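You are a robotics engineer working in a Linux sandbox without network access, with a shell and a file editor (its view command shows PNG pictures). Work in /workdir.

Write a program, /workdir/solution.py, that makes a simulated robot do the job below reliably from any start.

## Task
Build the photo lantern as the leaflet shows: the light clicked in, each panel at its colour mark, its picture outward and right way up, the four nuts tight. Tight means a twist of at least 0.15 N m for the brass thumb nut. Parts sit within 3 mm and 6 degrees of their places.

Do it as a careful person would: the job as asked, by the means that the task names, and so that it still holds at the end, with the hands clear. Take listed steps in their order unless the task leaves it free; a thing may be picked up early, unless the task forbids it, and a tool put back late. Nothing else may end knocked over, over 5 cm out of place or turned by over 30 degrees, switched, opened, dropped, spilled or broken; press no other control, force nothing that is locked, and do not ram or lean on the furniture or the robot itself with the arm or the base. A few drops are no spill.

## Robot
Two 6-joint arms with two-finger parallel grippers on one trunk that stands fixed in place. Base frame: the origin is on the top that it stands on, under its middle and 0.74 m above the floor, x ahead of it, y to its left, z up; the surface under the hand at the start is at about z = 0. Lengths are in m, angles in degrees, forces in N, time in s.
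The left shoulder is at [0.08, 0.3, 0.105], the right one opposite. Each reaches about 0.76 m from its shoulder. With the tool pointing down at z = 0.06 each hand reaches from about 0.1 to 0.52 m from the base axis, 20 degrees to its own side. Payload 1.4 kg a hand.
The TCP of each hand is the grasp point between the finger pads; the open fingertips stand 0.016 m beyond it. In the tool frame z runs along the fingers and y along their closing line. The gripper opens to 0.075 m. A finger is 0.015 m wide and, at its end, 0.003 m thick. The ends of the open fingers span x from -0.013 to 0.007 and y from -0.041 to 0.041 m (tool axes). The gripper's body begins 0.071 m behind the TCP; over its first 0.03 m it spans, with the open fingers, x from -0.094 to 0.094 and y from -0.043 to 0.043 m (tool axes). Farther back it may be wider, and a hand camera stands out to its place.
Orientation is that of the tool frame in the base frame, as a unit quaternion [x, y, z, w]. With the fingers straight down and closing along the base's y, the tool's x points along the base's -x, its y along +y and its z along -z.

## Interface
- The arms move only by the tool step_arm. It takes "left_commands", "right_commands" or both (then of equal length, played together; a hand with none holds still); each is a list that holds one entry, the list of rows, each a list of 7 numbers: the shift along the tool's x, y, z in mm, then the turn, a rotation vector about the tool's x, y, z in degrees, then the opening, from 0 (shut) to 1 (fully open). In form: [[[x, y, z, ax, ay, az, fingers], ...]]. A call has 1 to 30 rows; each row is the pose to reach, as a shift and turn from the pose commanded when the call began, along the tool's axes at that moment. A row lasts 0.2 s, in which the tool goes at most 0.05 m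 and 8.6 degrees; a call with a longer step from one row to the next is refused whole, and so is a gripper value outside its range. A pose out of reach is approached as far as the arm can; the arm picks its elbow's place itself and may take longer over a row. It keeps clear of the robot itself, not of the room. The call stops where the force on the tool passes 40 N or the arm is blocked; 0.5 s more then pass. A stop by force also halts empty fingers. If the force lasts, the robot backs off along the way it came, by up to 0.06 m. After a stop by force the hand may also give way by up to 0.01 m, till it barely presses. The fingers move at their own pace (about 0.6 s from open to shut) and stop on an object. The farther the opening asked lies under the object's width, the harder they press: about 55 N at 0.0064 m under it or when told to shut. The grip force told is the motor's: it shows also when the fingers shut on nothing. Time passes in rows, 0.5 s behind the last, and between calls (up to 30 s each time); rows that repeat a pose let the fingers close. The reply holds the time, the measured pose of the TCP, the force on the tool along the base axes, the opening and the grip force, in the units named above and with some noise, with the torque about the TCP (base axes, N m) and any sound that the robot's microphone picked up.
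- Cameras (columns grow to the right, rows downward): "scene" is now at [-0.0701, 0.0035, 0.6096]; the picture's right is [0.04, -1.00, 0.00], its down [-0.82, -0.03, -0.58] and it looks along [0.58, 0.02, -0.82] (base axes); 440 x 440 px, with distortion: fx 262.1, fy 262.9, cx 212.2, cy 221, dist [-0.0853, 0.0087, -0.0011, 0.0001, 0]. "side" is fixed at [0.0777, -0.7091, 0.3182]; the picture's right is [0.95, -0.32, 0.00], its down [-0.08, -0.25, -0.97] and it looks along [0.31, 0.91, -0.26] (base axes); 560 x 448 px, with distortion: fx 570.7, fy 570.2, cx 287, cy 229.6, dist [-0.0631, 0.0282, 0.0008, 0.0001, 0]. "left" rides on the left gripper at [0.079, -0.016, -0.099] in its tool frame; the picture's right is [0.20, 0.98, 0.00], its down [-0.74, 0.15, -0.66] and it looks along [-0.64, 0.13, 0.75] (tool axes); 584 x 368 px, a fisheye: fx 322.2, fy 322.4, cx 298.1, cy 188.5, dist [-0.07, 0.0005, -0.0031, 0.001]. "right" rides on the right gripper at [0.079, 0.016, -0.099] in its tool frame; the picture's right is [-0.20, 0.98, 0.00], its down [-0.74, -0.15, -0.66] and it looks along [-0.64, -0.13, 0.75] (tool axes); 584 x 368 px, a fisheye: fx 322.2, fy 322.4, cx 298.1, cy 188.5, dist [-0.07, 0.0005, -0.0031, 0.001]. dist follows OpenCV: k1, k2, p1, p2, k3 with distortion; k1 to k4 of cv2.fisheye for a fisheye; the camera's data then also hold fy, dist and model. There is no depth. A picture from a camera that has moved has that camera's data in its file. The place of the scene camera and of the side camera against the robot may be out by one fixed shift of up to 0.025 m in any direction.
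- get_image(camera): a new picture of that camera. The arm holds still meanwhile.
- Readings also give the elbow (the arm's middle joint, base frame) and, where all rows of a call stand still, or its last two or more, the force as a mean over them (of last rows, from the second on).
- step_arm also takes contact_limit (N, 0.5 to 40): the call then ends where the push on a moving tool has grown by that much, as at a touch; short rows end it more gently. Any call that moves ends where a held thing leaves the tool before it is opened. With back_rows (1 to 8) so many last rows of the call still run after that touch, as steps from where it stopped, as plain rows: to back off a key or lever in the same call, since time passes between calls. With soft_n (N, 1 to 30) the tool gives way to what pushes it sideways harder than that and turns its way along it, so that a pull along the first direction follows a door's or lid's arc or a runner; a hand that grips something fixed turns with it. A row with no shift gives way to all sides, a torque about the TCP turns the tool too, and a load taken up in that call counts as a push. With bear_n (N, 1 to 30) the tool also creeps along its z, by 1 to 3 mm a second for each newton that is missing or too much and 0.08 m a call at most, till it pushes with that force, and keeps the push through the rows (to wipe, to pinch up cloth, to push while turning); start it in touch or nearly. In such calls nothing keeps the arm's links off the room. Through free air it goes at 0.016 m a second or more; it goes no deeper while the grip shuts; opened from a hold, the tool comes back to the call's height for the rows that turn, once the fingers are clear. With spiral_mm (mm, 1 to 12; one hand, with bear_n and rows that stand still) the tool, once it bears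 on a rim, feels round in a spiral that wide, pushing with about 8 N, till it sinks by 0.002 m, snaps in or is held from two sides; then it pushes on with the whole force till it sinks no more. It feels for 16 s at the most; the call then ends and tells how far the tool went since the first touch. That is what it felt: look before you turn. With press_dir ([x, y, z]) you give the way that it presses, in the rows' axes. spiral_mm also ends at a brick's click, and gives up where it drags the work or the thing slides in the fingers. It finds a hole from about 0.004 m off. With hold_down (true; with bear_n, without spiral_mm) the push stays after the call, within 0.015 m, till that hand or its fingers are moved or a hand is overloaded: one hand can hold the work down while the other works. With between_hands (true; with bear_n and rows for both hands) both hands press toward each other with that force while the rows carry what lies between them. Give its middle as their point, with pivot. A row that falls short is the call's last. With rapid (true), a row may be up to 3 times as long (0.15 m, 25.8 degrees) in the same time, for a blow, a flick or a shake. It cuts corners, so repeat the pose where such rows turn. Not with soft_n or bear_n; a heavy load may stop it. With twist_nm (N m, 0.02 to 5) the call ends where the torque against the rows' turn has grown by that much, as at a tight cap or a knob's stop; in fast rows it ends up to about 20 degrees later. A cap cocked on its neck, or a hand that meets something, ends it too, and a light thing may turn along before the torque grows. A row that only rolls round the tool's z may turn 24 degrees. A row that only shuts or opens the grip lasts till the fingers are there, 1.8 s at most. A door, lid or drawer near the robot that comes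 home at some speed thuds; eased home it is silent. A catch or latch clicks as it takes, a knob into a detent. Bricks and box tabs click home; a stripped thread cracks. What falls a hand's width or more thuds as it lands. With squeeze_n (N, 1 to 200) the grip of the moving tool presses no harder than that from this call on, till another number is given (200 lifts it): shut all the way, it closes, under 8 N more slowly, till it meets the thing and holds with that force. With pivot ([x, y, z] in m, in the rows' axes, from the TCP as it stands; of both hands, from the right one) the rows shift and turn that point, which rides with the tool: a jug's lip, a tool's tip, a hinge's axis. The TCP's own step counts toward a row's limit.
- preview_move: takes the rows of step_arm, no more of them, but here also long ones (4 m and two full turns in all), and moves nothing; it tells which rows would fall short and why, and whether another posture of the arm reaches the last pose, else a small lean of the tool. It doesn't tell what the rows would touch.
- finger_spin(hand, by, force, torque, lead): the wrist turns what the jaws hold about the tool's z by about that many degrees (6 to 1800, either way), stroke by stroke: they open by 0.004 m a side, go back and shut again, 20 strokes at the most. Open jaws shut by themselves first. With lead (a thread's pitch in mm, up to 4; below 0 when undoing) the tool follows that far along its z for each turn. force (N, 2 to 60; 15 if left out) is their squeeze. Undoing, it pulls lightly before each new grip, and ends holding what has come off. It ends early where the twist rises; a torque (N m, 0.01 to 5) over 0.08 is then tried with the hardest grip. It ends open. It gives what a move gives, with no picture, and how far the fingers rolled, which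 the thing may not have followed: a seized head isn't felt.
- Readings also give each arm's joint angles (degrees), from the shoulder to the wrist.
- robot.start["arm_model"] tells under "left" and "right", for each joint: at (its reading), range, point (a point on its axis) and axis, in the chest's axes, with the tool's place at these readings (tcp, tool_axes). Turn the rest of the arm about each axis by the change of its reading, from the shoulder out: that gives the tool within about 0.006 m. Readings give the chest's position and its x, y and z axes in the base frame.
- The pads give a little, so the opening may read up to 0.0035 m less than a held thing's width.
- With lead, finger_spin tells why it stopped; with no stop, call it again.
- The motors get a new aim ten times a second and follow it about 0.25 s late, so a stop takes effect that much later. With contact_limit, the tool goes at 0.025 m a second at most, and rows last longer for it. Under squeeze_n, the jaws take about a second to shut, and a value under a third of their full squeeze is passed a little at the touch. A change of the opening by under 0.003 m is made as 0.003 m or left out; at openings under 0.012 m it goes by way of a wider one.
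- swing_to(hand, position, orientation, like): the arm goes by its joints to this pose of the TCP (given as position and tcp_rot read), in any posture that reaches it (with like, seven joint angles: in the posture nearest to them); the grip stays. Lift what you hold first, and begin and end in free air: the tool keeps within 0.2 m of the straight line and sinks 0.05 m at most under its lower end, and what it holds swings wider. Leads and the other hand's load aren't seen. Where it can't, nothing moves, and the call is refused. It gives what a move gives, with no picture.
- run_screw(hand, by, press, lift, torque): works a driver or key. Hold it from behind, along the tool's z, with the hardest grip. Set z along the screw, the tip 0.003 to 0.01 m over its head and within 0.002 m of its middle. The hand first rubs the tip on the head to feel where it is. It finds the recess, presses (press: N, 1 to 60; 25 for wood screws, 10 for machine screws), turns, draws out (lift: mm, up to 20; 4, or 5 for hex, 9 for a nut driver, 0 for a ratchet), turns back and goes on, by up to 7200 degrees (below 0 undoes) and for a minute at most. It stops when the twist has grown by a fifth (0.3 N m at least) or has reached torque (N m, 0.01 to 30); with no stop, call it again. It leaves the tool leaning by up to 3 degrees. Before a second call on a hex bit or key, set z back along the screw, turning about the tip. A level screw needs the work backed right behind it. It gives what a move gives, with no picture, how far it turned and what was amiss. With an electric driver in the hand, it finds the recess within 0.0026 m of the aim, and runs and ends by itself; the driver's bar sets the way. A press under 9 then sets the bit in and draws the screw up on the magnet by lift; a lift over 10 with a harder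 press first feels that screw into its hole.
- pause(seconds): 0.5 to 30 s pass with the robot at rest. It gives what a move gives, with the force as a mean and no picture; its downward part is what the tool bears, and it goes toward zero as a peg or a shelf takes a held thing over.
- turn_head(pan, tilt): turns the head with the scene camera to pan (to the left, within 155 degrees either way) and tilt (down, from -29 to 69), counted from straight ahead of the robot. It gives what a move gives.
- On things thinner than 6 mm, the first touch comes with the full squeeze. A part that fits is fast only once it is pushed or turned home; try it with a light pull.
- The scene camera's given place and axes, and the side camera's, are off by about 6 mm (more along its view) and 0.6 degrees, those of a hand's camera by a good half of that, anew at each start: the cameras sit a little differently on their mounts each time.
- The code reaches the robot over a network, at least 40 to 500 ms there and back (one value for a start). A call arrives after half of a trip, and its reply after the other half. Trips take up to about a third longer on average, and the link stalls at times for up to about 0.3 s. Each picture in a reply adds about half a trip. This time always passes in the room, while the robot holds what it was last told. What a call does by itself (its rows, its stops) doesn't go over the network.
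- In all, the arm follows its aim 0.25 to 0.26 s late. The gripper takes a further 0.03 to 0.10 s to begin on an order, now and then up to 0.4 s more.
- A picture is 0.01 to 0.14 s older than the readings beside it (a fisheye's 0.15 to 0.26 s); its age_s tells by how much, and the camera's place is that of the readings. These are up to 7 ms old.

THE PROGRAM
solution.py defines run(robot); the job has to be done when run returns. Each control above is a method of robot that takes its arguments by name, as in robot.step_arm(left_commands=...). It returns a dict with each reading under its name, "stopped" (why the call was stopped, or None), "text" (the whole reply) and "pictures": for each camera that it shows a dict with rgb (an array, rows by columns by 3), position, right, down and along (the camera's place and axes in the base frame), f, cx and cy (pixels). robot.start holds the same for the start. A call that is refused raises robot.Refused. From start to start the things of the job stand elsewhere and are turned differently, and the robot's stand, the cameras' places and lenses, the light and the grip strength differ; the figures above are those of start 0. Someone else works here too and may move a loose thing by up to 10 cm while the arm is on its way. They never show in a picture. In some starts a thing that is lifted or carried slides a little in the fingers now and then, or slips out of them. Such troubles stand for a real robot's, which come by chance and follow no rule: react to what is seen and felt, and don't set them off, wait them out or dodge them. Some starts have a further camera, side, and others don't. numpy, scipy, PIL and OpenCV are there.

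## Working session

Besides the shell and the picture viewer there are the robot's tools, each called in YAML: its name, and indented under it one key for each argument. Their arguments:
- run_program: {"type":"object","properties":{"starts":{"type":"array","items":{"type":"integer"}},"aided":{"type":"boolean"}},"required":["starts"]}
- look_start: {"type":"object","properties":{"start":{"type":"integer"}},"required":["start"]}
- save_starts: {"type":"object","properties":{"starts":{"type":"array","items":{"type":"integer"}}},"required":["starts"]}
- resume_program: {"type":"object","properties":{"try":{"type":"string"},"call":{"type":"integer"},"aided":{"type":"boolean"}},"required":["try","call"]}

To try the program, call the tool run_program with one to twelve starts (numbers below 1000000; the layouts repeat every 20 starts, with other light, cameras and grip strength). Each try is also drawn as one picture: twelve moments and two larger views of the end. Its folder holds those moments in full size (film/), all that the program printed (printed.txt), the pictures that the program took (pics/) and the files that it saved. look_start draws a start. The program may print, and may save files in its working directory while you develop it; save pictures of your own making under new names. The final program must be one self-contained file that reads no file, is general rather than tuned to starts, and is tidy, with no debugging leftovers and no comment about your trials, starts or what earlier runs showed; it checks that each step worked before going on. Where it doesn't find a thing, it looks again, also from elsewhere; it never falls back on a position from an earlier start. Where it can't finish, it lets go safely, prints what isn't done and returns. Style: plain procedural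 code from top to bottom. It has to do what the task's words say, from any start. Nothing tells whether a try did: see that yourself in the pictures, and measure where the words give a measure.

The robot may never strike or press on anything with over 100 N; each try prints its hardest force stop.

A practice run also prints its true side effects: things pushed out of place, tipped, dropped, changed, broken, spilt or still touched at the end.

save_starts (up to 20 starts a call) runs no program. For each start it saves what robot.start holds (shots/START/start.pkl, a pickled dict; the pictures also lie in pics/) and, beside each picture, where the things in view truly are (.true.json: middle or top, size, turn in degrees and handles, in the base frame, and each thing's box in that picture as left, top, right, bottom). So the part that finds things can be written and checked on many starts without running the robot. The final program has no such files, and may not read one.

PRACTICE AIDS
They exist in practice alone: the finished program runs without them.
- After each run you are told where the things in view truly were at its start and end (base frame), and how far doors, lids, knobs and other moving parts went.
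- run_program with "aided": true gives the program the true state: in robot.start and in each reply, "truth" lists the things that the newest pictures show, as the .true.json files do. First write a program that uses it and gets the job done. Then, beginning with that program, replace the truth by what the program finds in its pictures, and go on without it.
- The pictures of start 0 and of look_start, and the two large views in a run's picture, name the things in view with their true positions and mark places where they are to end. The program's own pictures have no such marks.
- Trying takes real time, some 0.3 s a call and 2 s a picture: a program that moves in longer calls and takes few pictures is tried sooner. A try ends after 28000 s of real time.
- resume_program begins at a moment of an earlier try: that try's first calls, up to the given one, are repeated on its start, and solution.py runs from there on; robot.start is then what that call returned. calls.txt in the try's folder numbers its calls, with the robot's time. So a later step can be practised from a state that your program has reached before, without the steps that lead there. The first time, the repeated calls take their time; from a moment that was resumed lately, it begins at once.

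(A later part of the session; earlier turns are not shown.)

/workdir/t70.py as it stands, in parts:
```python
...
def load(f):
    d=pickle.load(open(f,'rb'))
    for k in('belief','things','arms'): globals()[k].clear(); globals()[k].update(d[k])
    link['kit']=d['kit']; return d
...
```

```bash
cd /workdir && cat src/est.py && cat fake.py && cat t71.py
```

```text
# ---------------------------------------------------------------- what is known of arms and things

# One Gaussian holds the kit's place, each arm's errors and every part's pose, six numbers to a block.
belief = {"x": np.zeros(0), "P": np.zeros((0, 0)), "blocks": {}}
things = {}
# These two are no things to see, only bounds to keep out of.
BOUNDS = ("room", "robot")
FINGERS, WRIST, JOINT = {1: finger_shape(1), -1: finger_shape(-1)}, wrist_shape(), joint_shape()
CAMERAS = {"left": camera_shape(-17), "right": camera_shape(17)}
DRIFT = np.array([0.4, 0.4, 0.4, 0.12, 0.12, 0.12])


def reset_block(name, sigma):
    """Gives a block (a new one if need be) the value zero and this spread or covariance."""
    if name not in belief["blocks"]:
        n = len(belief["x"])
        belief["blocks"][name] = slice(n, n + 6)
        belief["x"] = np.pad(belief["x"], (0, 6))
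        belief["P"] = np.pad(belief["P"], (0, 6))
    block = belief["blocks"][name]
    belief["x"][block] = 0
    belief["P"][block, :] = 0
    belief["P"][:, block] = 0
    loosen(name, sigma)


def loosen(name, sigma):
    block = belief["blocks"][name]
    belief["P"][block, block] += np.diag(np.square(sigma)) if np.ndim(sigma) == 1 else sigma


def value(name, x=None):
    return (belief["x"] if x is None else x)[belief["blocks"][name]]


def spread(name):
    return np.sqrt(np.diag(belief["P"])[belief["blocks"][name]])


def set_up_belief(kit):
    link["kit"] = kit
    reset_block("kit", (15, 15, 0.5, 0.1, 0.1, 2))
    for hand in HANDS:
        reset_block(hand + " mount", (4, 3, 5, 0.3, 0.3, 0.3))
        reset_block(hand + " joints", (0.7, 0.7, 0.7, 3.5, 3, 3))
        reset_block(hand + " foot", (3, 3, 3, 0.4, 0.8, 0.4))
        reset_block(hand + " drift", DRIFT)


def from_robot(x=None):
    """The robot's frame, seen from the kit's."""
    return inv(link["kit"] @ nudge(value("kit", x)))


def tool_at(hand, q, x=None):
    """Where the tool truly is, in the kit's frame, when the joints read q."""
    arm = arms[hand]
    T, points, axes = chain(hand, q)
    centres = np.array([(points[1] + points[2]) / 2, (points[2] + points[3]) / 2, points[4], carry(T, (0, 0, -100))])
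    weights = np.array([1.2, 1.0, 0.6, 0.8]) * 9.81e-3
    load = np.zeros(6)
    for j in range(1, 6):
        lever = weights[min(j - 1, 3):] @ (centres[min(j - 1, 3):] - points[j])
        load[j] = axes[j, 1] * lever[0] - axes[j, 0] * lever[1]
    offsets = value(hand + " joints", x)
    true = chain(hand, q + offsets + arm["slack"] - arm["q"] + FLEX * load)[0]
    true[:3, 3] += arm["home"][:3, 3] - chain(hand, arm["at"] + offsets)[0][:3, 3]
    return nudge(value(hand + " foot", x)) @ from_robot(x) @ true @ nudge(value(hand + " drift", x))


def tool(hand, x=None):
    return tool_at(hand, arms[hand]["q"], x)


def mount_of(hand, x=None):
    mount, error = arms[hand]["mount"], value(hand + " mount", x)
    return pose(mount[:3, 3] + error[:3], rot(error[3:]) @ mount[:3, :3])


def put(name, T, sigma, hand=None, shape=None, middle=None):
    """Sets a thing's pose: in the kit's frame, or in the frame of the tool that holds it."""
    thing = things.setdefault(name, {"middle": np.zeros(3)})
    thing.update(pose=T, hand=hand)
    if shape is not None:
        thing["shape"] = shape
    if middle is not None:
        thing["middle"] = np.array(middle, float)
    reset_block(name, sigma)


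def holder(name):
    return things[name]["hand"] if name in things else None


def along_axes(T, sigma):
    """The covariance of a thing at T whose spread is given along the axes of the frame that T is in."""
    R = np.kron(np.eye(2), T[:3, :3])
    return R.T @ np.diag(np.square(sigma)) @ R


def doubt_of(name, sigma):
    """That covariance for a known thing: along the tool's axes if it is held, else along the kit's."""
    return along_axes(things[name]["pose"], sigma)


def in_holder(name, x=None):
    thing = things[name]
    return thing["pose"] @ pose(thing["middle"]) @ nudge(value(name, x)) @ pose(-thing["middle"])


def place_of(name, x=None):
    hand = holder(name)
    return tool(hand, x) @ in_holder(name, x) if hand else in_holder(name, x)


def in_camera(hand, name, x=None):
    if holder(name) == hand:
        return inv(mount_of(hand, x)) @ in_holder(name, x)
    return inv(tool(hand, x) @ mount_of(hand, x)) @ place_of(name, x)


def arm_parts(hand, q, gap):
    """The shapes and poses of an arm's fingers, wrist, camera, last joints and forearm."""
    T = tool_at(hand, q)
    joints = carry(from_robot(), chain(hand, q)[1])
    balls = [joints[4], joints[3], (2 * joints[3] + joints[2]) / 3, (joints[3] + 2 * joints[2]) / 3]
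    parts = [(CAMERAS[hand], T), (WRIST, T)] + [(FINGERS[s], T @ pose((0, s * gap / 2, 0))) for s in (1, -1)]
    return parts + [(JOINT, pose(ball)) for ball in balls]


def blockers_for(hand, q=None):
    """Everything that can stand in the way of a hand's camera, by name, posed in that camera."""
    q = arms[hand]["q"] if q is None else q
    T = tool_at(hand, q)
    parts = arm_parts(hand, q, arms[hand]["gap"])[1:4]
    parts += arm_parts(other(hand), arms[other(hand)]["q"], arms[other(hand)]["gap"])
    parts = dict(enumerate(parts))
    for name, thing in things.items():
        if name not in BOUNDS:
            parts[name] = (thing["shape"], T @ in_holder(name) if thing["hand"] == hand else place_of(name))
    back = inv(T @ mount_of(hand))
    return {name: (shape, back @ T) for name, (shape, T) in parts.items()}


def all_but(parts, *names):
    return [part for name, part in parts.items() if name not in names]


def look(hand):
    """A picture of a hand's camera at rest; the unmodelled part of the arm's error fades with the way gone."""
    arm = arms[hand]
    for _ in range(3):
        before = chain(hand, arm["q"])[0]
        pic = dict(link["robot"].get_image(camera=hand)["pictures"][hand], hand=hand)
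        now = stated_pose(pic) @ inv(arm["mount"])
        note_joints(hand, solve(hand, lambda q: chain(hand, q)[0], now, arm["q"])[0])
        if np.linalg.norm((now - before)[:3, 3]) < 0.8:
            break
        log("   retake", np.linalg.norm((now - before)[:3, 3]))  #DBG
    gone = difference(now, arm["seen_from"])
    arm["seen_from"] = now
    keep = np.exp(-0.15 - np.linalg.norm(gone[:3]) / 150 - np.linalg.norm(gone[3:]) / 50)
    block = belief["blocks"][hand + " drift"]
    belief["x"][block] *= keep
    belief["P"][block, :] *= keep
    belief["P"][:, block] *= keep
    loosen(hand + " drift", DRIFT * np.sqrt(1 - keep ** 2))
    log_pic(pic)  #DBG
    return pic


def linearise(measure, names):
    """The slope of measure(x) over the named blocks."""
    x = belief["x"]
    first = measure(x)
    H = np.zeros((len(first), len(x)))
    for name in names:
        for k in range(len(x))[belief["blocks"][name]]:
            moved = x.copy()
            moved[k] += 0.01
            H[:, k] = (measure(moved) - first) / 0.01
    return H


def condition(H, S, change, after):
    """Takes in that a measure with slope H and covariance S is now known to differ by change, within after."""
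    gain = belief["P"] @ H.T @ np.linalg.inv(S)
    belief["x"] = belief["x"] + gain @ change
    P = belief["P"] - gain @ (S - after) @ gain.T
    belief["P"] = (P + P.T) / 2


def blocks_between(hand, name):
    names = [hand + " mount", name]
    if holder(name) != hand:
        names += ["kit"] + [h + part for h in (hand, holder(name)) if h for part in (" joints", " foot", " drift")]
    return names


def match(shots, name):
    """Fits a thing to pictures, each given with what blocks its view.

    Returns the share of its edges found (0 if too few), and what that would teach."""
    shape, middle = things[name]["shape"], pose(things[name]["middle"])
    hands = [pic["hand"] for pic, _ in shots]
    expected = [in_camera(hand, name) @ middle for hand in hands]
    H = np.vstack([linearise(lambda x: six(inv(T) @ in_camera(hand, name, x) @ middle), blocks_between(hand, name))
                   for hand, T in zip(hands, expected)])
    S = H @ belief["P"] @ H.T + np.diag([0.1, 0.1, 0.1, 0.08, 0.08, 0.08] * len(shots)) ** 2
    for k, T in enumerate(expected):
        depth = inv(T)[:3, 3] * (0.25 + np.linalg.norm(T[:3, 3]) / 1000) / (2 * shape["radius"])
        S[6 * k:6 * k + 3, 6 * k:6 * k + 3] += np.outer(depth, depth)
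    L = np.linalg.cholesky(S)
    views = [(pic, shape, lambda z, T=T, rows=rows: T @ nudge(rows @ z) @ inv(middle), blockers)
             for (pic, blockers), T, rows in zip(shots, expected, np.split(L, len(shots)))]
    z, cov, share, count = fit(views, np.ones(len(L)), wide=True)
    good = share >= 0.5 and count >= 12 and z @ z < 45
    log_sight(name, views, z, L, share, count, good)  #DBG
    return share * good, (H, S, L @ z, L @ cov @ L.T)


def sight(pics, name, doubt=None):
    """Takes in where pictures show a thing; it may have moved by doubt, a covariance, if that fits clearly better.

    Returns the share of its edges found, 0 if it isn't there, and None if it is out of view."""
    shots = [(pic, all_but(blockers_for(pic["hand"]), name)) for pic in pics]
    shots = [(pic, blockers) for pic, blockers in shots
             if len(visible_pieces(pic, things[name]["shape"], in_camera(pic["hand"], name), blockers)) >= 16]
    if not shots:
        return None
    share, lesson = match(shots, name)
    if doubt is not None and share < 0.93:
        before = belief["P"].copy()
        loosen(name, doubt)
        moved, other_lesson = match(shots, name)
        if moved > share + (0.06 if len(shots) > 1 else 0.12):
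            log("   MOVED", name, other_lesson[2][:6])  #DBG
            condition(*other_lesson)
            loosen(name, doubt * 0.3 ** 2)
            share, lesson = match(shots, name)
        else:
            belief["P"] = before
    if share:
        condition(*lesson)
    return share


def observe(hands, *names, doubt=None):
    """Takes pictures, finds the cameras' places from the board and the base, and then sights the named things.

    The first of them may have moved by doubt; tells how well that one was seen."""
    pics = [look(hand) for hand in hands]
    for name in ("board", "base"):
        for pic in pics:
            sight([pic], name)
    for name in names[1:]:
        sight(pics, name)
    return sight(pics, names[0], doubt) if names else None


"""dry run of solution.py on an arm with plain deadband and static pictures (checks reach and syntax)"""
import sys,pickle,numpy as np,os,json
g={};exec(compile(open('/workdir/solution.py').read(),'solution.py','exec'),g)
st=pickle.load(open(f'/workdir/shots/{sys.argv[1]}/start.pkl','rb'))
os.makedirs('/tmp/f'+sys.argv[1]+'',exist_ok=True);os.chdir('/tmp/f'+sys.argv[1]+'');open('log.txt','w')
class R:
    start=st;Refused=ValueError
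    def __init__(s): s.T={h:g['read_pose'](st,h) for h in g['HANDS']};s.op={h:.075 for h in s.T};s.t=0;s.w={};s.q={};s.a={};s.n=0
    def Q(s,h):
        if h not in s.q:s.q[h]=g['arms'][h]['at'].copy();s.a[h]=s.q[h].copy()
        return s.q[h]
    def rep(s):
        r=dict(stopped=None,text='heard: snap' if g['DBG'].get('pressed') else '',time=s.t);s.n+=1
        for h in s.T:
            q=s.Q(h);T=g['chain'](h,q)[0]
            r.update({h+'_position':T[:3,3]/1000,h+'_tcp_rot':g['Rotation'].from_matrix(T[:3,:3]).as_quat(),h+'_joint angles':np.insert(q,2,0),h+'_opening':s.op[h],h+'_contact_force':[0,0,0],h+'_gripper_force':0,h+'_ft_torque':[0,0,.5*(s.n%9==0)]})
        return r
    def pause(s,**k):return s.rep()
    def step_arm(s,**k):
        s.fast=getattr(s,'fast',0)+bool(k.get('rapid'))
        for h in s.T:
            if h+'_commands' in k:
                s.last=h
                s.Q(h);rows=np.array(k[h+'_commands'][0]);s.t+=len(rows)*.2+.5
                for row in rows:
                    s.a[h]=g['solve'](h,lambda q:g['chain'](h,q)[0],s.T[h]@g['nudge'](row),s.a[h])[0]
                    s.q[h]=np.clip(s.q[h],s.a[h]-g['FRICTION'],s.a[h]+g['FRICTION'])
                    s.op[h]=row[6]*.075 if row[6]>0 else g['DBG'].get('width',0)/1000
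                s.T[h]=s.T[h]@g['nudge'](rows[-1]);assert len(rows)<=30 and np.linalg.norm(np.diff(np.vstack([np.zeros(7),rows]),axis=0)[:,3:6],axis=1).max()<(25 if k.get('rapid') else 8.6)
        return s.rep()
    def get_image(s,camera):
        s.n+=1;p=dict(st['pictures'][camera])
        if camera=='scene':return dict(pictures={camera:p})
        C=g['chain'](camera,s.Q(camera))[0]@g['arms'][camera]['mount']
        p.update(position=C[:3,3]/1000,right=C[:3,0],down=C[:3,1],along=C[:3,2]);return dict(pictures={camera:p})
st['truth']=json.load(open(f'/workdir/shots/{sys.argv[1]}/pics/000_scene.true.json'))['things']
b=[o for o in st['truth'] if o['name']=='lantern base'][0]['centre']
g['spot_base']=lambda p:True;g['sight']=lambda *a,**k:1.0;g['match']=lambda *a:(1.0,None);g['kit_in_scene']=lambda p:g['pose']((b[0]*1000,b[1]*1000,0));g['DBG']['fake']=True
pick=g['pick']
def p2(hand,name,G):g['DBG']['width']=g['KINDS'][name.split()[0]]['width'];return pick(hand,name,G)
pr=g['press']
def press(*a):g['DBG']['pressed']=1;return pr(*a)
g['press']=press
g['pick']=p2
sv=g['spots_in']
def spots(pic,T,f,*a):
    r=sv(pic,T,f,*a)
    if f!='nut':return r
    tr=[g['carry'](g['from_robot'](),np.array(o['centre'])*1000) for o in st['truth'] if 'nut' in o['name']]
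    r=[x for x in r if min(np.hypot(*(x[:2]-t[:2])) for t in tr)<15];n=sum(k.startswith('nut') and g['place_of'](k)[2,3]>90 for k in g['things']);r.sort(key=lambda x:x[1]);return r[n:]
g['spots_in']=spots
r=R();g['run'](r);print('time',round(r.t),'calls',r.n);print(''.join(l for l in open('log.txt') if not any(w in l for w in('survey','  [',' [ ','stroke','scene','TEXT','home','lower','arrived','sank','held at','route','fingers','calibrated')) or 'grip' in l)[-int(sys.argv[2]) if len(sys.argv)>2 else -1200:])
import sys; __name__='x'; exec(open('/workdir/t70.py').read())
def variant(v):
    shape=base_shape()
    if v=='old': return base_shape(True)
    grey=(0,-1,0) if 'g' in v else ANY
    for x,y in RODS:
        if 't' in v: add_circle(shape,x,y,ROD_TOP,1.5,ANY,8,FAR)
        if 'f' in v: add_circle(shape,x,y,ROOF_TOP,2.1,grey,10,NEAR)
        shape['barrels']+=[(x,y,z,z+3,2.1,grey,False) for z in np.arange(117.5,123.1,.8)]
    return shape
for v in sys.argv[1:]:
    E=[];ok=[];A=[]
    for f in sorted(glob.glob('dumps/*.pkl')):
        d=load(f); things['base']['shape']=variant(v); name=d['names'][0]
        if 'L' in v: loosen('base',BASE_PLAY*v.count('L'))
        for pic in d['pics']: sight([pic],'board')
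        s=[sight([pic],'base') for pic in d['pics']]; ok.append(s[0] or 0)
        if 'R' in v: sight(d['pics'],'roof')
        sight(d['pics'],name,d['doubt']); E.append(error(d)); h=holder(name); a=unit(tool(h)[:2,2]); w=unit((place_of(name)[:3,3]-(tool(other(h))@mount_of(other(h)))[:3,3])[:2]); A.append([E[-1]@a,E[-1]@(-a[1],a[0]),E[-1]@w,E[-1]@(-w[1],w[0]),h=='left',[o for o in d['truth'] if 'nut' in o['name'] and o['centre'][2]>.131][0]['centre'][2]*1000-8.5-place_of(name)[2,3]])
    E=np.array(E); r=np.hypot(*E.T); r=r[~np.isnan(r)]
    A=np.array(A)
    for k in(0,1):print('  ',(A[:,4]==k).sum(),A[A[:,4]==k].mean(0),A[A[:,4]==k].std(0),E[A[:,4]==k].mean(0))
    print(v,len(r),'mean',np.nanmean(E,0),'rms %.2f'%np.sqrt((r**2).mean()),'worst',np.sort(r)[::-1][:6],'own ok',np.mean(np.array(ok)>0).round(2),np.median(ok).round(2),flush=True)
```

```bash
cd /workdir && cat src/exp30.py; ls runs | tail -8; for d in runs/025*; do ls $d; head -c 2500 $d/log.txt; done; grep -h "body" runs/024_start*/log.txt | cut -c1-260 | head -20
```

```text
# map of the robot's own body check
import re
def main(robot):
    h=int(robot.start['pictures']['scene']['rgb'].sum())%9973; rng=np.random.default_rng(h)
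    find_kit(robot); out=[]
    def ask(hand,qs):
        back=inv(chain(hand,arms[hand]['aim'])[0])
        rows=[[*six(back@chain(hand,q)[0]),arms[hand]['jaws']/OPEN] for q in qs]
        try: return robot.r.preview_move(**{hand+'_commands':[np.array(rows).tolist()]})['text']
        except robot.Refused as e: return 'REFUSED %s'%e
    for hand,aside,jaws in (('left',40,33),('right',40,33),('right',0,75),('left',0,75)):
        travel(hand,rest_joints(hand),jaws); q=rest_joints(other(hand)); q[0]-=aside; travel(other(hand),q)
        q0=arms[hand]['aim'].copy(); n=0
        while n<90:
            p=np.array([rng.uniform(40,230),rng.uniform(-380,380),rng.uniform(20,230)])
            R=facing(heading(p[:2]-arms[hand]['points'][0][:2])+rng.uniform(-115,115),rng.uniform(-25,60))
            q1,m=reach(hand,from_robot()@pose(p,R))
            if m<2: continue
            around={k:v for k,v in obstacles(hand).items() if k=='robot' or not isinstance(k,str)}
            if clearance(hand,q1,jaws,around)>rng.uniform(10,33): continue
            n+=1; s=np.linspace(0,1,31); t=ask(hand,[q0+(q1-q0)*k for k in s[1:]]); rec=dict(hand=hand,q0=q0,q1=q1,qo=arms[other(hand)]['q'].copy(),jaws=jaws,t=t,s=s[1:])
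            f=re.search(r'row (\d+)',t)
            if f and 'body' in t and int(f[1])>1:
                k=int(f[1]); s2=np.r_[np.linspace(0,s[k-1],13)[1:],np.linspace(s[k-1],s[k],19)[1:]]
                rec.update(t2=ask(hand,[q0+(q1-q0)*k for k in s2]),s2=s2)
            out.append(rec)
        pickle.dump((dict(robot.start),out),open('body.pkl','wb'))
    print(out[0]['t'][:400])
024_start108
024_start109
024_start110
024_start111
025_start1
025_start13
025_start3
025_start5
body.pkl
calls.txt
film
film.png
log.pkl
log.txt
pics
printed.txt
solution.py
[0] kit in scene 3.0812125 [268.  36.   0.   0.   0.   0.]
[0]    scene 0.861995753715499 [-3.14 -0.69  4.77 -0.32  0.44 -0.6 ]
[4]    fingers left 1.0 72 [0.24 0.08 3.75 0.08 0.07 0.11]
[4]    route left [0, 6] 0.12 0
[6] spot left 3.9608002 [-20.  30.]
[6]    sight l base ok 0.91 226 z2=2.1 [ 3.1 -5.2 -2.3 -1.1  0.8 -1.3]
[6]    sight l board ok 0.74 89 z2=1.2 [0.1 0.4 0.1 0.2 0.1 0.1]
[6]    route left [0, 6] 0.12 0
[8]    sight l base ok 0.91 231 z2=1.1 [ 0.4  0.1  0.5  0.1 -0.1  0.2]
[8]    sight l board ok 0.69 53 z2=1.0 [-0.   0.3  0.2  0.1 -0.1  0. ]
[8]    route left [0, 6] 0.12 0
[10]    sight l base ok 0.87 224 z2=9.0 [ 1.9  2.4  0.2  0.1 -0.2  0.3]
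[10]    sight l board ok 0.87 73 z2=2.3 [-0.4  0.   0.1 -0.   0.2  0. ]
[10]    route left [0, 6] 0.12 0
[12]    sight l base ok 0.90 221 z2=4.2 [-0.9 -0.7 -0.7  0.   0.1 -0.2]
[12]    sight l board ok 0.71 71 z2=0.6 [ 0.   0.1  0.1  0.1 -0.1  0. ]
[12] calibrated left 4 [ 0.13 -0.45 -3.71 -0.12  0.   -0.15] [ 0.64 -0.52 -0.02  4.81  0.36  1.48] [-0.31 -0.18  4.25  0.19 -0.49  0.  ] [11.05 -6.53 -0.12 -0.01  0.01 -0.14]
[12]    route left [0, 6] 0.12 0
[13]    fingers right 1.0 72 [ 1.64  1.01 -2.35 -0.05 -0.03  0.11]
[13]    route right [0, 6] 0.12 0
[15] spot right 3.9673347 [18. 10.]
[15]    sight r base ok 0.90 224 z2=2.3 [ 1.5  1.6 -3.1  0.5  1.6 -0.7]
[15]    sight r board ok 0.80 82 z2=0.2 [-0.1 -0.1  0.1  0.  -0.  -0. ]
[15]    route right [0, 6] 0.12 0
[17]    retake 1.4977911665204047
[18]    sight r base ok 0.91 231 z2=0.8 [-0.   0.5  0.6  0.2  0.  -0.1]
[18]    sight r board ok 0.75 60 z2=1.4 [-0.3 -0.2  0.3  0.1 -0.  -0. ]
[18]    route right [0, 6] 0.12 0
[20]    sight r base ok 0.89 231 z2=1.3 [ 0.8 -0.1  0.   0.  -0.1  0.1]
[20]    sight r board ok 0.70 50 z2=0.4 [-0.1 -0.1  0.1  0.   0.1  0. ]
[20]    route right [0, 6] 0.12 0
[22]    sight r base ok 0.92 228 z2=0.4 [ 0.2  0.  -0.1 -0.  -0.   0.1]
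[22]    sight r board ok 0.76 76 z2=0.5 [-0.1 -0.2  0.1 -0.  -0.   0. ]
[22] calibrated right 4 [-1.34 -1.13  2.29  0.04 -0.03 -0.12] [ 0.15 -0.21  0.03  2.68  1.53 -0.92] [-0.72 -0.68  3.12 -0.04 -0.76 -0.07] [12.88 -6.13 -0.2  -0.01  0.02  0.12]
[22]    route right [0, 6] 0.12 0
[23]    route left [0, 5] 0.12 0
[24]    route right [0, 6] 0.12 0
[25]    route right [0, 6] 0.12 0
[26]    route left [0, 5] 0.12 0
[27]    route right [0, 6] 0.12 0
[28]    route left [0, 5] 0.12 0
[29]    route left [0, 5] 0.12 0
[30]    route right [0, 6] 0.12 0
[31] FINISHED 158.6
body.pkl
calls.txt
film
film.png
log.pkl
log.txt
pics
printed.txt
solution.py
[0] kit in scene 2.4138558 [280.  48.   0.   0.   0.   0.]
[0]    scene 0.802547770700637 [ 3.82 -0.24 -2.42 -0.25  0.16  0.18]
[4]    fingers left 0.9861111111111112 71 [ 0.6  -4.69  2.83  0.49  0.1   0.05]
[4]    route left [0, 6] 0.12 0
[6] spot left 3.9506993 [-20.  16.]
[6]    sight l base ok 0.91 228 z2=2.0 [ 4.7 -7.5 -6.1  1.6 -0.1 -1.8]
[6]    sight l board ok 0.81 87 z2=1.1 [-0.1  0.4  0.5  0.2  0.1  0.1]
[6]    route left [0, 6] 0.12 0
[8]    sight l base ok 0.93 237 z2=3.4 [ 0.5 -0.6  1.9 -0.3 -0.   0.3]
[8]    sight l board ok 0.72 52 z2=0.6 [-0.2  0.2  0.2  0.1  0.   0. ]
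[8]    route left [0, 6] 0.12 0
[10]    sight l base ok 0.91 231 z2=3.7 [ 1.5  1.   0.2  0.  -0.1  0.1]
[10]    sight l board ok 0.87 73 z2=0.3 [-0.1  0.   0.   0.   0.   0.1]
[10]    route left [0, 6] 0.12 0
[12]    sight l base ok 0.87 212 z2=0.4 [ 0.2  0.1  0.1  0.1  0.  -0.1]
[12]    sight l board ok 0.69 68 z2=0.6 [ 0.1  0.1 -0.   0.  -0.   0. ]
[12] calibrated left 4 [-0.21  3.79 -2.62 -0.47 -0.1  -0.07] [ 0.24 -0.02  0.03  1.92 -1.4   1.97] [ 0.44  0.25  2.65  0.17 -1.1   0.03] [ -3.13 -16.19  -0.08  -0.01   0.02  -0.64]
[12]    route left [0, 6] 0.12 0
[13]    fingers right 0.9027777777777778 65 [ 1.59 -4.41  3.66  0.04  0.14  0.04]
[13]    route right [0, 6] 0.12 0
[15] spot right 3.9931405 [18. 18.]
[15]    sight r base ok 0.92 230 z2=3.5 [ 2.5  4.8 -3.2  0.1  0.3  2.6]
[15]    sight r board ok 0.81 87 z2=1.0 [ 0.3  0.1 -0.2  0.1 -0.2 -0. ]
[15]    route right [0, 6] 0.12 0
[17]    retake 0.8215094501405538
[18]    sight r base ok 0.92 237 z2=0.7 [-0.5  0.1  0.8  0.1 -0.1 -0.1]
[18]    sight r board ok 0.81 63 z2=0.6 [-0.2 -0.2  0.2  0.  -0.  -0. ]
[18]    route right [0, 6] 0.12 0
[20]    sight r base ok 0.91 236 z2=4.4 [ 1.3 -0.4  0.2  0.1 -0.1  0.2]
[20]    sight r board ok 0.75 51 z2=0.3 [-0.1 -0.1  0.  -0.   0.1  0. ]
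[20]    route right [0, 6] 0.12 0
[22]    sight r base ok 0.92 228 z2=0.2 [ 0.2  0.2 -0.3  0.  -0.   0. ]
[22]    sight r board ok 0.75 77 z2=0.1 [ 0.1 -0.  -0.  -0.  -0.  -0. ]
[22] calibrated right 4 [-0.81  4.25 -3.49 -0.04 -0.18 -0.04] [ 0.31 -0.41 -0.04  4.17  0.63  2.46] [-1.31  0.31  4.72 -0.08 -0.35 -0.09] [  0.2  -17.04  -0.22  -0.     0.02  -0.15]
[22]    route right [0, 6] 0.12 0
[23]    route left [0, 6] 0.12 0
[24]    route right [0, 6] 0.12 0
[25]    route right [0, 5] 0.12 0
[26]    route left [0, 6] 0.12 0
[27]    route right [0, 6] 0.12 0
[28]    route left [0, 6] 0.12 0
[29]    route left [0, 6] 0.12 0
[30]    route right [0, 6] body.pkl
calls.txt
film
film.png
log.pkl
log.txt
pics
printed.txt
solution.py
[0] kit in scene 3.133541 [300.  48.   0.   0.   0.   0.]
[0]    scene 0.861995753715499 [-3.44  1.35  6.63  0.11 -0.04  0.11]
[4]    fingers left 0.9305555555555556 67 [0.02 1.53 3.2  0.14 0.05 0.01]
[4]    route left [0, 6] 0.12 0
[6] spot left 3.9864693 [-14. -24.]
[6]    sight l base ok 0.92 171 z2=3.1 [ 4.2 -6.3 -9.3  2.5  0.7  1.4]
[6]    sight l board ok 0.60 62 z2=0.5 [-0.  -0.1  0.3  0.   0.1 -0. ]
[6]    route left [0, 6] 0.12 0
[8]    sight l base ok 0.93 237 z2=2.9 [-0.6 -1.3  1.8 -0.3  0.1  0. ]
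[8]    sight l board ok 0.72 47 z2=0.5 [0.1 0.1 0.  0.1 0.  0. ]
[8]    route left [0, 6] 0.12 0
[10]    sight l base ok 0.90 228 z2=0.3 [ 0.1  0.2 -0.4  0.1  0.  -0. ]
[10]    sight l board ok 0.86 69 z2=1.6 [-0.3  0.1  0.1  0.1  0.1  0.1]
[10]    route left [0, 6] 0.12 0
[12]    sight l base ok 0.89 218 z2=1.0 [ 0.4  0.1  0.5 -0.   0.1 -0. ]
[12]    sight l board ok 0.71 71 z2=1.5 [ 0.1  0.2  0.   0.1 -0.1  0. ]
[12] calibrated left 4 [ 0.24 -1.53 -3.3  -0.05 -0.01  0.06] [-0.04 -0.07 -0.17 -3.19  0.6  -0.32] [ 1.06  0.76  3.23  0.05 -0.85 -0.02] [-17.75 -17.6   -0.1   -0.     0.01   0.34]
[12]    route left [0, 6] 0.12 0
[13]    fingers right 1.0 72 [-1.8  -1.57  2.37  0.3   0.07 -0.01]
[13]    route right [0, 6] 0.12 0
[15]    retake 1.2217807753541274
[16] spot right 3.9849267 [ -2. -20.]
[16]    sight r base ok 0.92 238 z2=2.1 [ 3.2  1.1 -3.9 -0.8  1.   0.9]
[16]    sight r board ok 0.62 65 z2=0.5 [-0.2 -0.1  0.2 -0.  -0.   0. ]
[16]    route right [0, 6] 0.12 0
[18]    retake 1.5746417061044489
[19]    sight r base ok 0.90 232 z2=4.0 [-1.3  0.8  0.  -0.1  0.1 -0. ]
[19]    sight r board ok 0.81 65 z2=0.6 [-0.1 -0.1  0.1  0.  -0.1 -0.1]
[19]    route right [0, 6] 0.12 0
[21]    retake 0.8388558697814985
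[22]    sight r base ok 0.91 236 z2=1.9 [ 0.4 -0.4 -0.7 -0.1  0.   0.2]
[22]    sight r board ok 0.79 55 z2=0.1 [-0.1 -0.1  0.1 -0.   0.   0. ]
[22]    route right [0, 6] 0.12 0
[24]    retake 1.1129978002583372
[25]    sight r base ok 0.93 230 z2=0.3 [-0.2  0.1  0.2  0.   0.   0.1]
[25]    sight r board ok 0.75 77 z2=0.5 [-0.1 -0.1  0.2  0.  -0.   0.1]
[25] calibrated right 4 [ 2.47  1.14 -2.35 -0.26 -0.06  0.01] [ 0.16 -0.54 -0.39 -2.07  2.27  1.31] [-0.16  0.16  3.29  0.03 -0.77  0.08] [-18.18 -17.68  -0.19  -0.     0.02   0.09]
[25]    route right [0, 6] 0.12 0
[26]    route left [0, 6] 0.12 0
[27]    route right [0, 6] 0.12 0
[28]    route right [0, 6] 0.12 0
[29]    route left [0, 6] 0.12 0
[30]    route right [0, 6] 0.12 0
[31]    route lefbody.pkl
calls.txt
film
film.png
log.pkl
log.txt
pics
printed.txt
solution.py
[0] kit in scene 2.7696788 [284.  24.   0.   0.   0.   0.]
[0]    scene 0.8461538461538461 [-3.26 -1.55  9.99  0.07  0.09 -0.09]
[4]    fingers left 0.9583333333333334 69 [-3.95  0.36 -1.58  0.27 -0.18 -0.02]
[4]    route left [0, 6] 0.12 0
[6] spot left 3.940792 [-10.  -2.]
[6]    sight l base ok 0.91 235 z2=1.4 [-0.8  0.7 -0.4 -1.8  1.3  2.1]
[6]    sight l board ok 0.72 83 z2=0.4 [-0.1  0.2  0.2 -0.   0.   0. ]
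[6]    route left [0, 6] 0.12 0
[8]    sight l base ok 0.92 232 z2=2.5 [-0.6 -0.9  1.7 -0.4  0.   0.2]
[8]    sight l board ok 0.70 60 z2=0.4 [ 0.   0.1  0.1  0.1 -0.   0. ]
[8]    route left [0, 6] 0.12 0
[10]    sight l base ok 0.89 226 z2=4.8 [ 1.4  1.5  0.1  0.  -0.1  0.2]
[10]    sight l board ok 0.86 73 z2=2.0 [-0.2 -0.  -0.  -0.1  0.1  0.1]
[10]    route left [0, 6] 0.12 0
[12]    sight l base ok 0.90 223 z2=1.3 [-0.2 -0.   0.2  0.   0.1 -0.2]
[12]    sight l board ok 0.70 71 z2=0.6 [ 0.   0.2  0.   0.  -0.  -0. ]
[12] calibrated left 4 [ 3.81 -0.82  1.22 -0.27  0.25  0.01] [-0.08 -0.41 -0.19  1.87  1.38 -2.34] [ 0.19 -0.2   3.76  0.24 -0.77 -0.01] [-1.44  4.41 -0.12 -0.01  0.01  0.27]
[12]    route left [0, 6] 0.12 0
[13]    fingers right 1.0 72 [ 3.06  0.56 -4.93 -0.31 -0.09  0.27]
[13]    route right [0, 6] 0.12 0
[15] spot right 3.9921427 [ -8. -16.]
[15]    sight r base ok 0.92 240 z2=0.9 [ 2.3  0.7 -2.6 -0.6  0.6  0.9]
[15]    sight r board ok 0.63 62 z2=0.3 [-0.2 -0.2  0.3 -0.1 -0.   0. ]
[15]    route right [0, 6] 0.12 0
[17]    retake 1.0752275883944626
[18]    sight r base ok 0.91 233 z2=3.1 [-0.2  1.3  0.7  0.1 -0.   0. ]
[18]    sight r board ok 0.76 58 z2=0.1 [ 0.   0.  -0.1 -0.  -0.  -0. ]
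[18]    route right [0, 6] 0.12 0
[20]    sight r base ok 0.88 229 z2=2.0 [-0.4 -0.4 -1.5 -0.1  0.1 -0.1]
[20]    sight r board ok 0.74 52 z2=0.5 [-0.1 -0.   0.1  0.1 -0.  -0. ]
[20]    route right [0, 6] 0.12 0
[22]    sight r base ok 0.92 234 z2=0.5 [0.2 0.  0.3 0.  0.  0.1]
[22]    sight r board ok 0.72 73 z2=0.5 [-0.  -0.1  0.2 -0.  -0.1  0. ]
[22] calibrated right 4 [-2.87 -0.51  4.74  0.22  0.11 -0.31] [-0.1  -0.17 -0.15 -2.51  0.45  1.32] [ 0.55 -0.61  1.55 -0.31 -1.09  0.02] [-3.09  5.45 -0.16  0.    0.03  0.02]
[22]    route right [0, 6] 0.12 0
[23]    route left [0, 6] 0.12 0
[24]    route right [0, 6] 0.12 0
[25]    route right [0, 6] 0.12 0
[26]    route left [0, 6] 0.12 0
[27]    route right [0, 6] 0.12 0
[28]    route left [0, 6] 0.12 0
[29]    route left [0, 6] 0.12 0
[30]    route right [0, 6] 0.12 0
[31] FINISHED 157.2
[694]    TEXT ["left hand out of reach, approached as far as the arm can: row 7 (row 7: the arm would meet the robot's body; short by 0.017 m and 0.0 degrees)"]
[705]    TEXT ["right hand out of reach, approached as far as the arm can: row 3 (row 3: the arm would meet the robot's body; short by 0.005 m and 0.0 degrees)"]
[711]    TEXT ["left hand out of reach, approached as far as the arm can: row 1 (row 1: the arm would meet the robot's body; short by 0.006 m and 0.0 degrees)"]
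[717]    TEXT ["left hand out of reach, approached as far as the arm can: row 7 (row 7: the arm would meet the robot's body; short by 0.007 m and 0.0 degrees)"]
[720]    TEXT ["left hand out of reach, approached as far as the arm can: row 25 (row 25: the arm would meet the robot's body; short by 0.016 m and 0.0 degrees)"]
[724]    TEXT ["left hand out of reach, approached as far as the arm can: row 25 (row 25: the arm would meet the robot's body; short by 0.004 m and 4.0 degrees)"]
[727]    TEXT ['stops so far: 1', "stopped in row 26 (left hand): the arm was blocked (arm near the robot's body); the commanded pose is now the measured one"]
[737]    TEXT ["right hand out of reach, approached as far as the arm can: row 1 (row 1: the arm would meet the robot's body; short by 0.005 m and 0.0 degrees)", 'stops so far: 1']
[638]    TEXT ["right hand out of reach, approached as far as the arm can: row 3 (row 3: the arm would meet the robot's body; short by 0.004 m and 0.0 degrees)"]
[666]    TEXT ["right hand out of reach, approached as far as the arm can: row 17 (row 17: the arm would meet the robot's body; short by 0.008 m and 6.0 degrees)"]
[677]    TEXT ["right hand out of reach, approached as far as the arm can: row 3 (row 3: the arm would meet the robot's body; short by 0.007 m and 0.0 degrees)"]
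```

```bash
cd /workdir && python3 - <<'E'
import pickle,re,collections
c=collections.Counter();ex={}
for s in (1,3,5,13):
    st,out=pickle.load(open(f'runs/025_start{s}/body.pkl','rb'))
    for r in out:
        t=r['t']; k=re.sub(r'(\d+, )+','',t); k=re.sub(r'[\d.]+','#',k); k=k.replace('left','H').replace('right','H'); c[k]+=1; ex[k]=t
for k,n in c.most_common(9): print(n,ex[k][:420]);print()
print(len(c))
E
```

```text
978 every row is in reach

160 left hand would fall short: row 22, 23, 24, 25, 26, 27, 28, 29, 30 (row 22: the arm would meet the robot's body; short by 0.004 m and 1.0 degrees; no clear posture reaches the last pose from here)

57 left hand would fall short: row 27, 28, 29, 30 (row 27: the arm would meet the robot's body; short by 0.006 m and 1.0 degrees; no clear posture reaches the last pose from here; it does with the tool turned by [-21.0, 8.0, -20.0] degrees about the base axes)

42 left hand would fall short: row 29, 30 (row 29: the arm would meet the other arm; short by 0.005 m and 0.0 degrees; no clear posture reaches the last pose from here)

39 left hand would fall short: row 28, 29, 30 (row 28: the arm would meet the robot's body; short by 0.007 m and 1.0 degrees; no clear posture reaches the last pose from here; it does with the tool turned by [6.0, 11.0, -8.0] degrees about the base axes)

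37 left hand would fall short: row 27, 28, 29, 30 (row 27: the arm would meet the robot's body; short by 0.009 m and 1.0 degrees; no clear posture reaches the last pose from here; it does with the tool turned by [11.0, 7.0, 8.0] degrees about the base axes)

36 left hand would fall short: row 26, 27, 28, 29, 30 (row 26: the arm would meet the robot's body; short by 0.006 m and 1.0 degrees; no clear posture reaches the last pose from here; it does with the tool turned by [-3.0, 13.0, 7.0] degrees about the base axes)

22 right hand would fall short: row 25, 26, 27, 28, 29, 30 (row 25: the arm would meet the robot's body; short by 0.011 m and 1.0 degrees; no clear posture reaches the last pose from here; it does with the tool turned by [-27.0, -8.0, -10.0] degrees about the base axes)

16 left hand would fall short: row 29, 30 (row 29: the arm would meet the other arm; short by 0.023 m and 2.0 degrees; no clear posture reaches the last pose from here; it does with the tool turned by [-1.0, 22.0, -21.0] degrees about the base axes)

19
```

```bash
cd /workdir && grep -h "inspect light" runs/02[0-4]*/log.txt | awk '$4!=0' | head -20; echo; grep -h "inspect light" runs/024*/log.txt | head -14; echo; grep -h "inspect nut" runs/024*/log.txt | awk '$5!=0' | head -30; grep -c "other arm" runs/02[1-4]*/log.txt | grep -v ":0"
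```

```text
[83]    inspect light 1 [0.55 0.5  0.   0.  ]
[120]    inspect light 1 [0.59 0.57 0.   0.  ]
[123]    inspect light 1 [0.56 0.   0.   0.  ]
[133]    inspect light 1 [0.66 0.52 0.51 0.  ]
[136]    inspect light 1 [0.56 0.51 0.   0.  ]
[171]    inspect light 2 [0.58 0.57 0.52 0.5 ]
[33]    inspect light 1 [0.94 0.91 0.5  0.5 ]

[33]    inspect light 0 [0.73 0.   0.   0.  ]
[36]    inspect light 0 [0.76 0.75 0.58 0.55]
[36]    inspect light 0 [0.79 0.   0.   0.  ]
[35]    inspect light 0 [0.82 0.   0.   0.  ]
[33]    inspect light 0 [0.79 0.51 0.   0.  ]
[36]    inspect light 0 [0.85 0.54 0.   0.  ]
[34]    inspect light 0 [0.86 0.   0.   0.  ]
[36]    inspect light 0 [0.79 0.76 0.55 0.55]
[32]    inspect light 0 [0.68 0.   0.   0.  ]
[35]    inspect light 0 [0.83 0.   0.   0.  ]
[33]    inspect light 1 [0.94 0.91 0.5  0.5 ]
[42]    inspect light 0 [0.85 0.57 0.   0.  ]
[51]    inspect light 0 [0.75 0.52 0.   0.  ]
[68]    inspect light 0 [0.9 0.  0.  0. ]

[611]    inspect nut 2 3 [0.83 0.83 0.82 0.56]
[630]    inspect nut 2 11 [0.77 0.77 0.75 0.7 ]
[654]    inspect nut 2 1 [0.78 0.   0.   0.  ]
[674]    inspect nut 2 9 [0.81 0.79 0.77 0.67]
[767]    inspect nut 3 8 [0.75 0.56 0.56 0.51]
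[818]    inspect nut 3 1 [0.87 0.   0.   0.  ]
[837]    inspect nut 3 5 [0.75 0.75 0.62 0.62]
[698]    inspect nut 3 2 [0.98 0.96 0.95 0.  ]
[716]    inspect nut 3 1 [0.98 0.95 0.95 0.  ]
[663]    inspect nut 2 7 [0.86 0.84 0.58 0.57]
[702]    inspect nut 2 12 [0.79 0.   0.   0.  ]
[607]    inspect nut 2 10 [0.87 0.87 0.68 0.57]
[687]    inspect nut 3 8 [0.81 0.77 0.77 0.67]
[498]    inspect nut 1 8 [0.73 0.72 0.57 0.56]
[598]    inspect nut 2 8 [0.84 0.51 0.   0.  ]
[619]    inspect nut 2 5 [0.89 0.87 0.72 0.72]
```

```bash
cd /workdir && grep -nE "inspect|grip light|FAILED|CHECKPOINT light|PLACED light" runs/024_start110/log.txt | head -14 | cut -c1-170; cat src/fallen.py
```

```text
61:[33]    inspect light 1 [0.94 0.91 0.5  0.5 ]
63:[33] grip light 1.0 left fingers [ 0.14 -0.11 -0.98] [ 2.6   2.06 -1.23]
73:[40] FAILED the light wasn't gripped
77:[42]    inspect light 0 [0.85 0.57 0.   0.  ]
80:[42] grip light 1.0 left fingers [ 0.09 -0.15 -0.98] [ 1.92  2.96 -0.96]
88:[49] FAILED the light wasn't gripped
92:[51]    inspect light 0 [0.75 0.52 0.   0.  ]
97:[51] grip light 1.0 left fingers [ 0.37  0.01 -0.93] [ 4.44 -0.14 -0.58]
114:[68]    inspect light 0 [0.9 0.  0.  0. ]
117:[68] grip light 1.0 left fingers [ 0.26 -0.04 -0.97] [ 1.67 -3.49 22.23]
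167:[109] PLACED light 0.6513761467889908 [ 0.04 -0.02  0.42  0.15  0.19 -0.05]
168:[109] CHECKPOINT light t 214.4 cpu 32 23:01
635:[447]    inspect roof 0 [0.93]
683:[480]    inspect nut 0 0 [0.98 0.   0.   0.  ]
# ---------------------------------------------------------------- finding a fallen post or panel

def changes(pic, before):
    """How surely each pixel of the head camera's picture differs from an earlier one, from 0 to 1."""
    now, then = (cv2.GaussianBlur(np.sqrt(each["rgb"].astype(np.float32)), (0, 0), 0.7) for each in (pic, before))
    return cv2.GaussianBlur(np.clip(np.linalg.norm(now - then, axis=2) - 1, 0, 1), (0, 0), 1)


def covered(pic, parts):
    """The pixels of a picture that these (shape, pose in the camera) parts cover."""
    rows, columns = pic["rgb"].shape[:2]
    pixels = np.stack(np.meshgrid(np.arange(0.5, columns, 2), np.arange(0.5, rows, 2)), -1)
    mask = hidden(rays(pic, pixels) * 2000, parts, margin=2.5).reshape(pixels.shape[:2])
    return cv2.resize(mask.astype(np.float32), (columns, rows))


def carried(poses, points):
    """The places of some points of a body in each of many poses."""
    poses = poses.astype(np.float32)
    return points.astype(np.float32) @ poses[:, :3, :3].transpose(0, 2, 1) + poses[:, None, :3, 3]


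def pixels_of(pic, T, poses, points):
    return project(pic, carried(T @ poses, points))


def at_pixels(images, uv, *index):
    column, row = np.moveaxis(np.clip(uv + 0.5, 0, np.array(images.shape[:-3:-1]) - 1).astype(int), -1, 0)
    return images[(*index, row, column)]


def edge_score(pic, T, free, shape, poses, blur):
    """How well the edges on the faces that a body turns to the camera match a picture, in each of many poses."""
    E = shape["edges"][:: len(shape["edges"]) // 130 + 1]
    outward = unit(np.cross(E[:, 3:6], E[:, 6:9]))
    outward *= np.sign(((E[:, :3] - shape["centre"]) * outward).sum(1))[:, None]
    ways = unit(np.linalg.inv(T @ poses)[:, :3, 3] - shape["centre"])
    uv = pixels_of(pic, T, poses, E[:, :3])
    along = pixels_of(pic, T, poses, E[:, :3] + E[:, 3:6]) - uv
    way = np.round(np.arctan2(-along[..., 0], along[..., 1]) * 8 / np.pi).astype(int) % 8
    found = at_pixels(edge_maps(pic, blur) * free, uv, way) * blur ** 0.7
    dark = E[:, 9] < 0
    light = cv2.GaussianBlur(np.log(colours(pic)[..., 0] + 0.01), (0, 0), blur * 0.6)
    outside, inside = (at_pixels(light, pixels_of(pic, T, poses, E[dark, :3] + E[dark, 6:9] * k)) for k in (-3, 2.3))
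    found[:, dark] = np.tanh((outside - inside) * 2 * blur) * 0.5 * at_pixels(free, uv[:, dark])
    weight = np.maximum(ways @ outward.T, 0) * np.linalg.norm(along, axis=2)
    return (found * weight).sum(1) / weight.sum(1)


def stirred(poses, centre, shift, spin, chance):
    """Poses, each moved and turned about its centre by chance."""
    moves = np.tile(np.eye(4), (len(poses), 1, 1))
    sizes = chance.uniform(0.3, 1.3, (len(poses), 1))
    moves[:, :3, :3] = Rotation.from_rotvec(chance.normal(0, spin, (len(poses), 3)) * sizes, degrees=True).as_matrix()
    moves[:, :3, 3] = centre - moves[:, :3, :3] @ centre + chance.normal(0, shift, (len(poses), 3)) * sizes
    return poses @ moves


def best_apart(poses, scores, shape, apart, n):
    """The n best poses of a box, of which no two have all their corners within so many mm."""
    order = np.argsort(-scores)[:1500]
    corners = np.array([(*corner, z) for corner in rect(0, 0, 1, 1) for z in (0, 1)]) * shape["points"].max(0)
    corners = carried(poses[order], corners)
    kept = []
    while len(order) and len(kept) < n:
        kept.append(order[0])
        far = np.linalg.norm(corners[:, :, None] - corners[0], axis=3).min(2).max(1) > apart
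        order, corners = order[far], corners[far]
    return poses[kept]


def fallen_poses(kind, gate, ways, views):
    """The likeliest poses of a part that lies on some rays of the first view and within its gate, by all views' edges."""
    shape, chance, n = KINDS[kind]["shape"], np.random.default_rng(0), 40000
    pic, T, _ = views[0]
    centre, eye = shape["centre"], inv(T)[:3, 3]
    inner = centre + chance.uniform(-0.95, 0.95, (40, 3)) * (shape["points"].max(0) - centre)
    outer = shape["points"][:: len(shape["points"]) // 40 + 1]

    def misfit(poses):
        x, y, z = carried(poses, outer).T
        gap = (z - ground_at(kind, x, y, -3)).min(0)
        outside = 0.85 - at_pixels(gate, pixels_of(pic, T, poses, inner)).mean(1)
        return 0.5 * np.maximum(outside, 0) + 0.02 * np.maximum(-gap - 1.5, 0) + 0.002 * np.maximum(gap, 0)

    slopes = np.where(chance.random(n) < 0.7, np.abs(chance.normal(0, 16, n)), chance.uniform(0, 95, n))
    angles = np.c_[chance.uniform(0, 360, n), 90 - slopes, chance.uniform(0, 360, n)]
    poses = np.tile(np.eye(4), (n, 1, 1))
    poses[:, :3, :3] = Rotation.from_euler("ZYZ" if kind == "post" else "ZYX", angles, degrees=True).as_matrix()
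    heights = chance.choice([0, 10, 10, 10, 18, 25, 32], n) - carried(poses, outer - centre)[..., 2].min(1)
    ways = ways[chance.integers(len(ways), size=n)]
    poses[:, :3, 3] = eye + ways * ((heights - eye[2]) / ways[:, 2])[:, None] - poses[:, :3, :3] @ centre
    best = poses = poses[np.argsort(misfit(poses))[:8000]]
    for blur, shift, spin, keep in ((3, 5, 7, 120), (3, 4, 7, 80), (2, 3, 5, 60), (1.5, 2, 4, 40), (1, 1.5, 3, 30), (1, 3, 0, 12)):
        scores = sum(edge_score(*view, shape, poses, blur) for view in views) / len(views) - misfit(poses)
        best = best_apart(poses, scores, shape, 2 + shift, keep)
        poses = np.vstack([best, stirred(np.repeat(best, 5000 // keep, 0), centre, shift, spin, chance)])
    log("   fallen", len(views), scores.max().round(2), carry(best[0], centre), tilt_of(best[0]).round())  #DBG
    return best


def find_fallen(name):
    """Finds a post or a panel by what has changed since its step began, as the head's camera shows it."""
    kind = kind_of(name)
    shape = KINDS[kind]["shape"]
    things.pop(name, None)
    pic, T, _ = survey(name)
    before, start = link["before"]

    def view_of(pic, T):
        parts = blockers_for(pic["hand"]) if "hand" in pic else known_in(T)
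        return pic, T, 1 - covered(pic, all_but(parts, "board", "base"))

    scene, old_place = view_of(pic, T), covered(pic, [(shape, T @ start)])
    changed = np.minimum(changes(pic, before), 1 - old_place)
    gate = np.maximum(changed, 0.65 * np.maximum(old_place, 1 - scene[2]))
    rows, columns = np.nonzero(gate > 0.6)
    ways, eye = rays(pic, np.c_[columns, rows]) @ T[:3, :3], inv(T)[:3, 3]
    spots = eye + ways * (30 - eye[2]) / ways[:, 2:]
    unexplained = (changed[rows, columns] > 0.8) & (np.abs(spots[:, 0] + 30) < 230) & (np.abs(spots[:, 1]) < 420)
    for _ in range(4):
        if unexplained.sum() > 15:
            target = carry(fallen_poses(kind, gate, ways[unexplained], [scene])[0], shape["centre"])
        else:
            target = carry(start, shape["centre"])
        off = np.linalg.norm(spots - target, axis=1)
        things.pop(name, None)
        views = [scene]
        for hand, aside in [(hand, aside) for aside in (0, 45, -45) for hand in nearest_hands(target)]:
            view = view_from(hand, target, aside) if len(views) < 4 else None
            views += [view_of(*view)] if view else []
        if inspect(name, [*fallen_poses(kind, gate, ways[off < off.min() + 65], views), start], 0.6):
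            return True
        if unexplained.sum() <= 15:
            break
        unexplained &= off > off.min() + 50
    return False


def locate(name, again):
    """Finds a part that isn't where it belongs: where it last was, or else anywhere."""
    if again and name in things and inspect(name, [lifted(place_of(name), height) for height in (0, 4, 8, 13)], 0.7):
        return
    if not (find_loose if kind_of(name) in LOOKS else find_fallen)(name):
        things.pop(name, None)
        raise Failed("the %s wasn't found" % name)
    things[name]["fallen"] = name in PANELS
```

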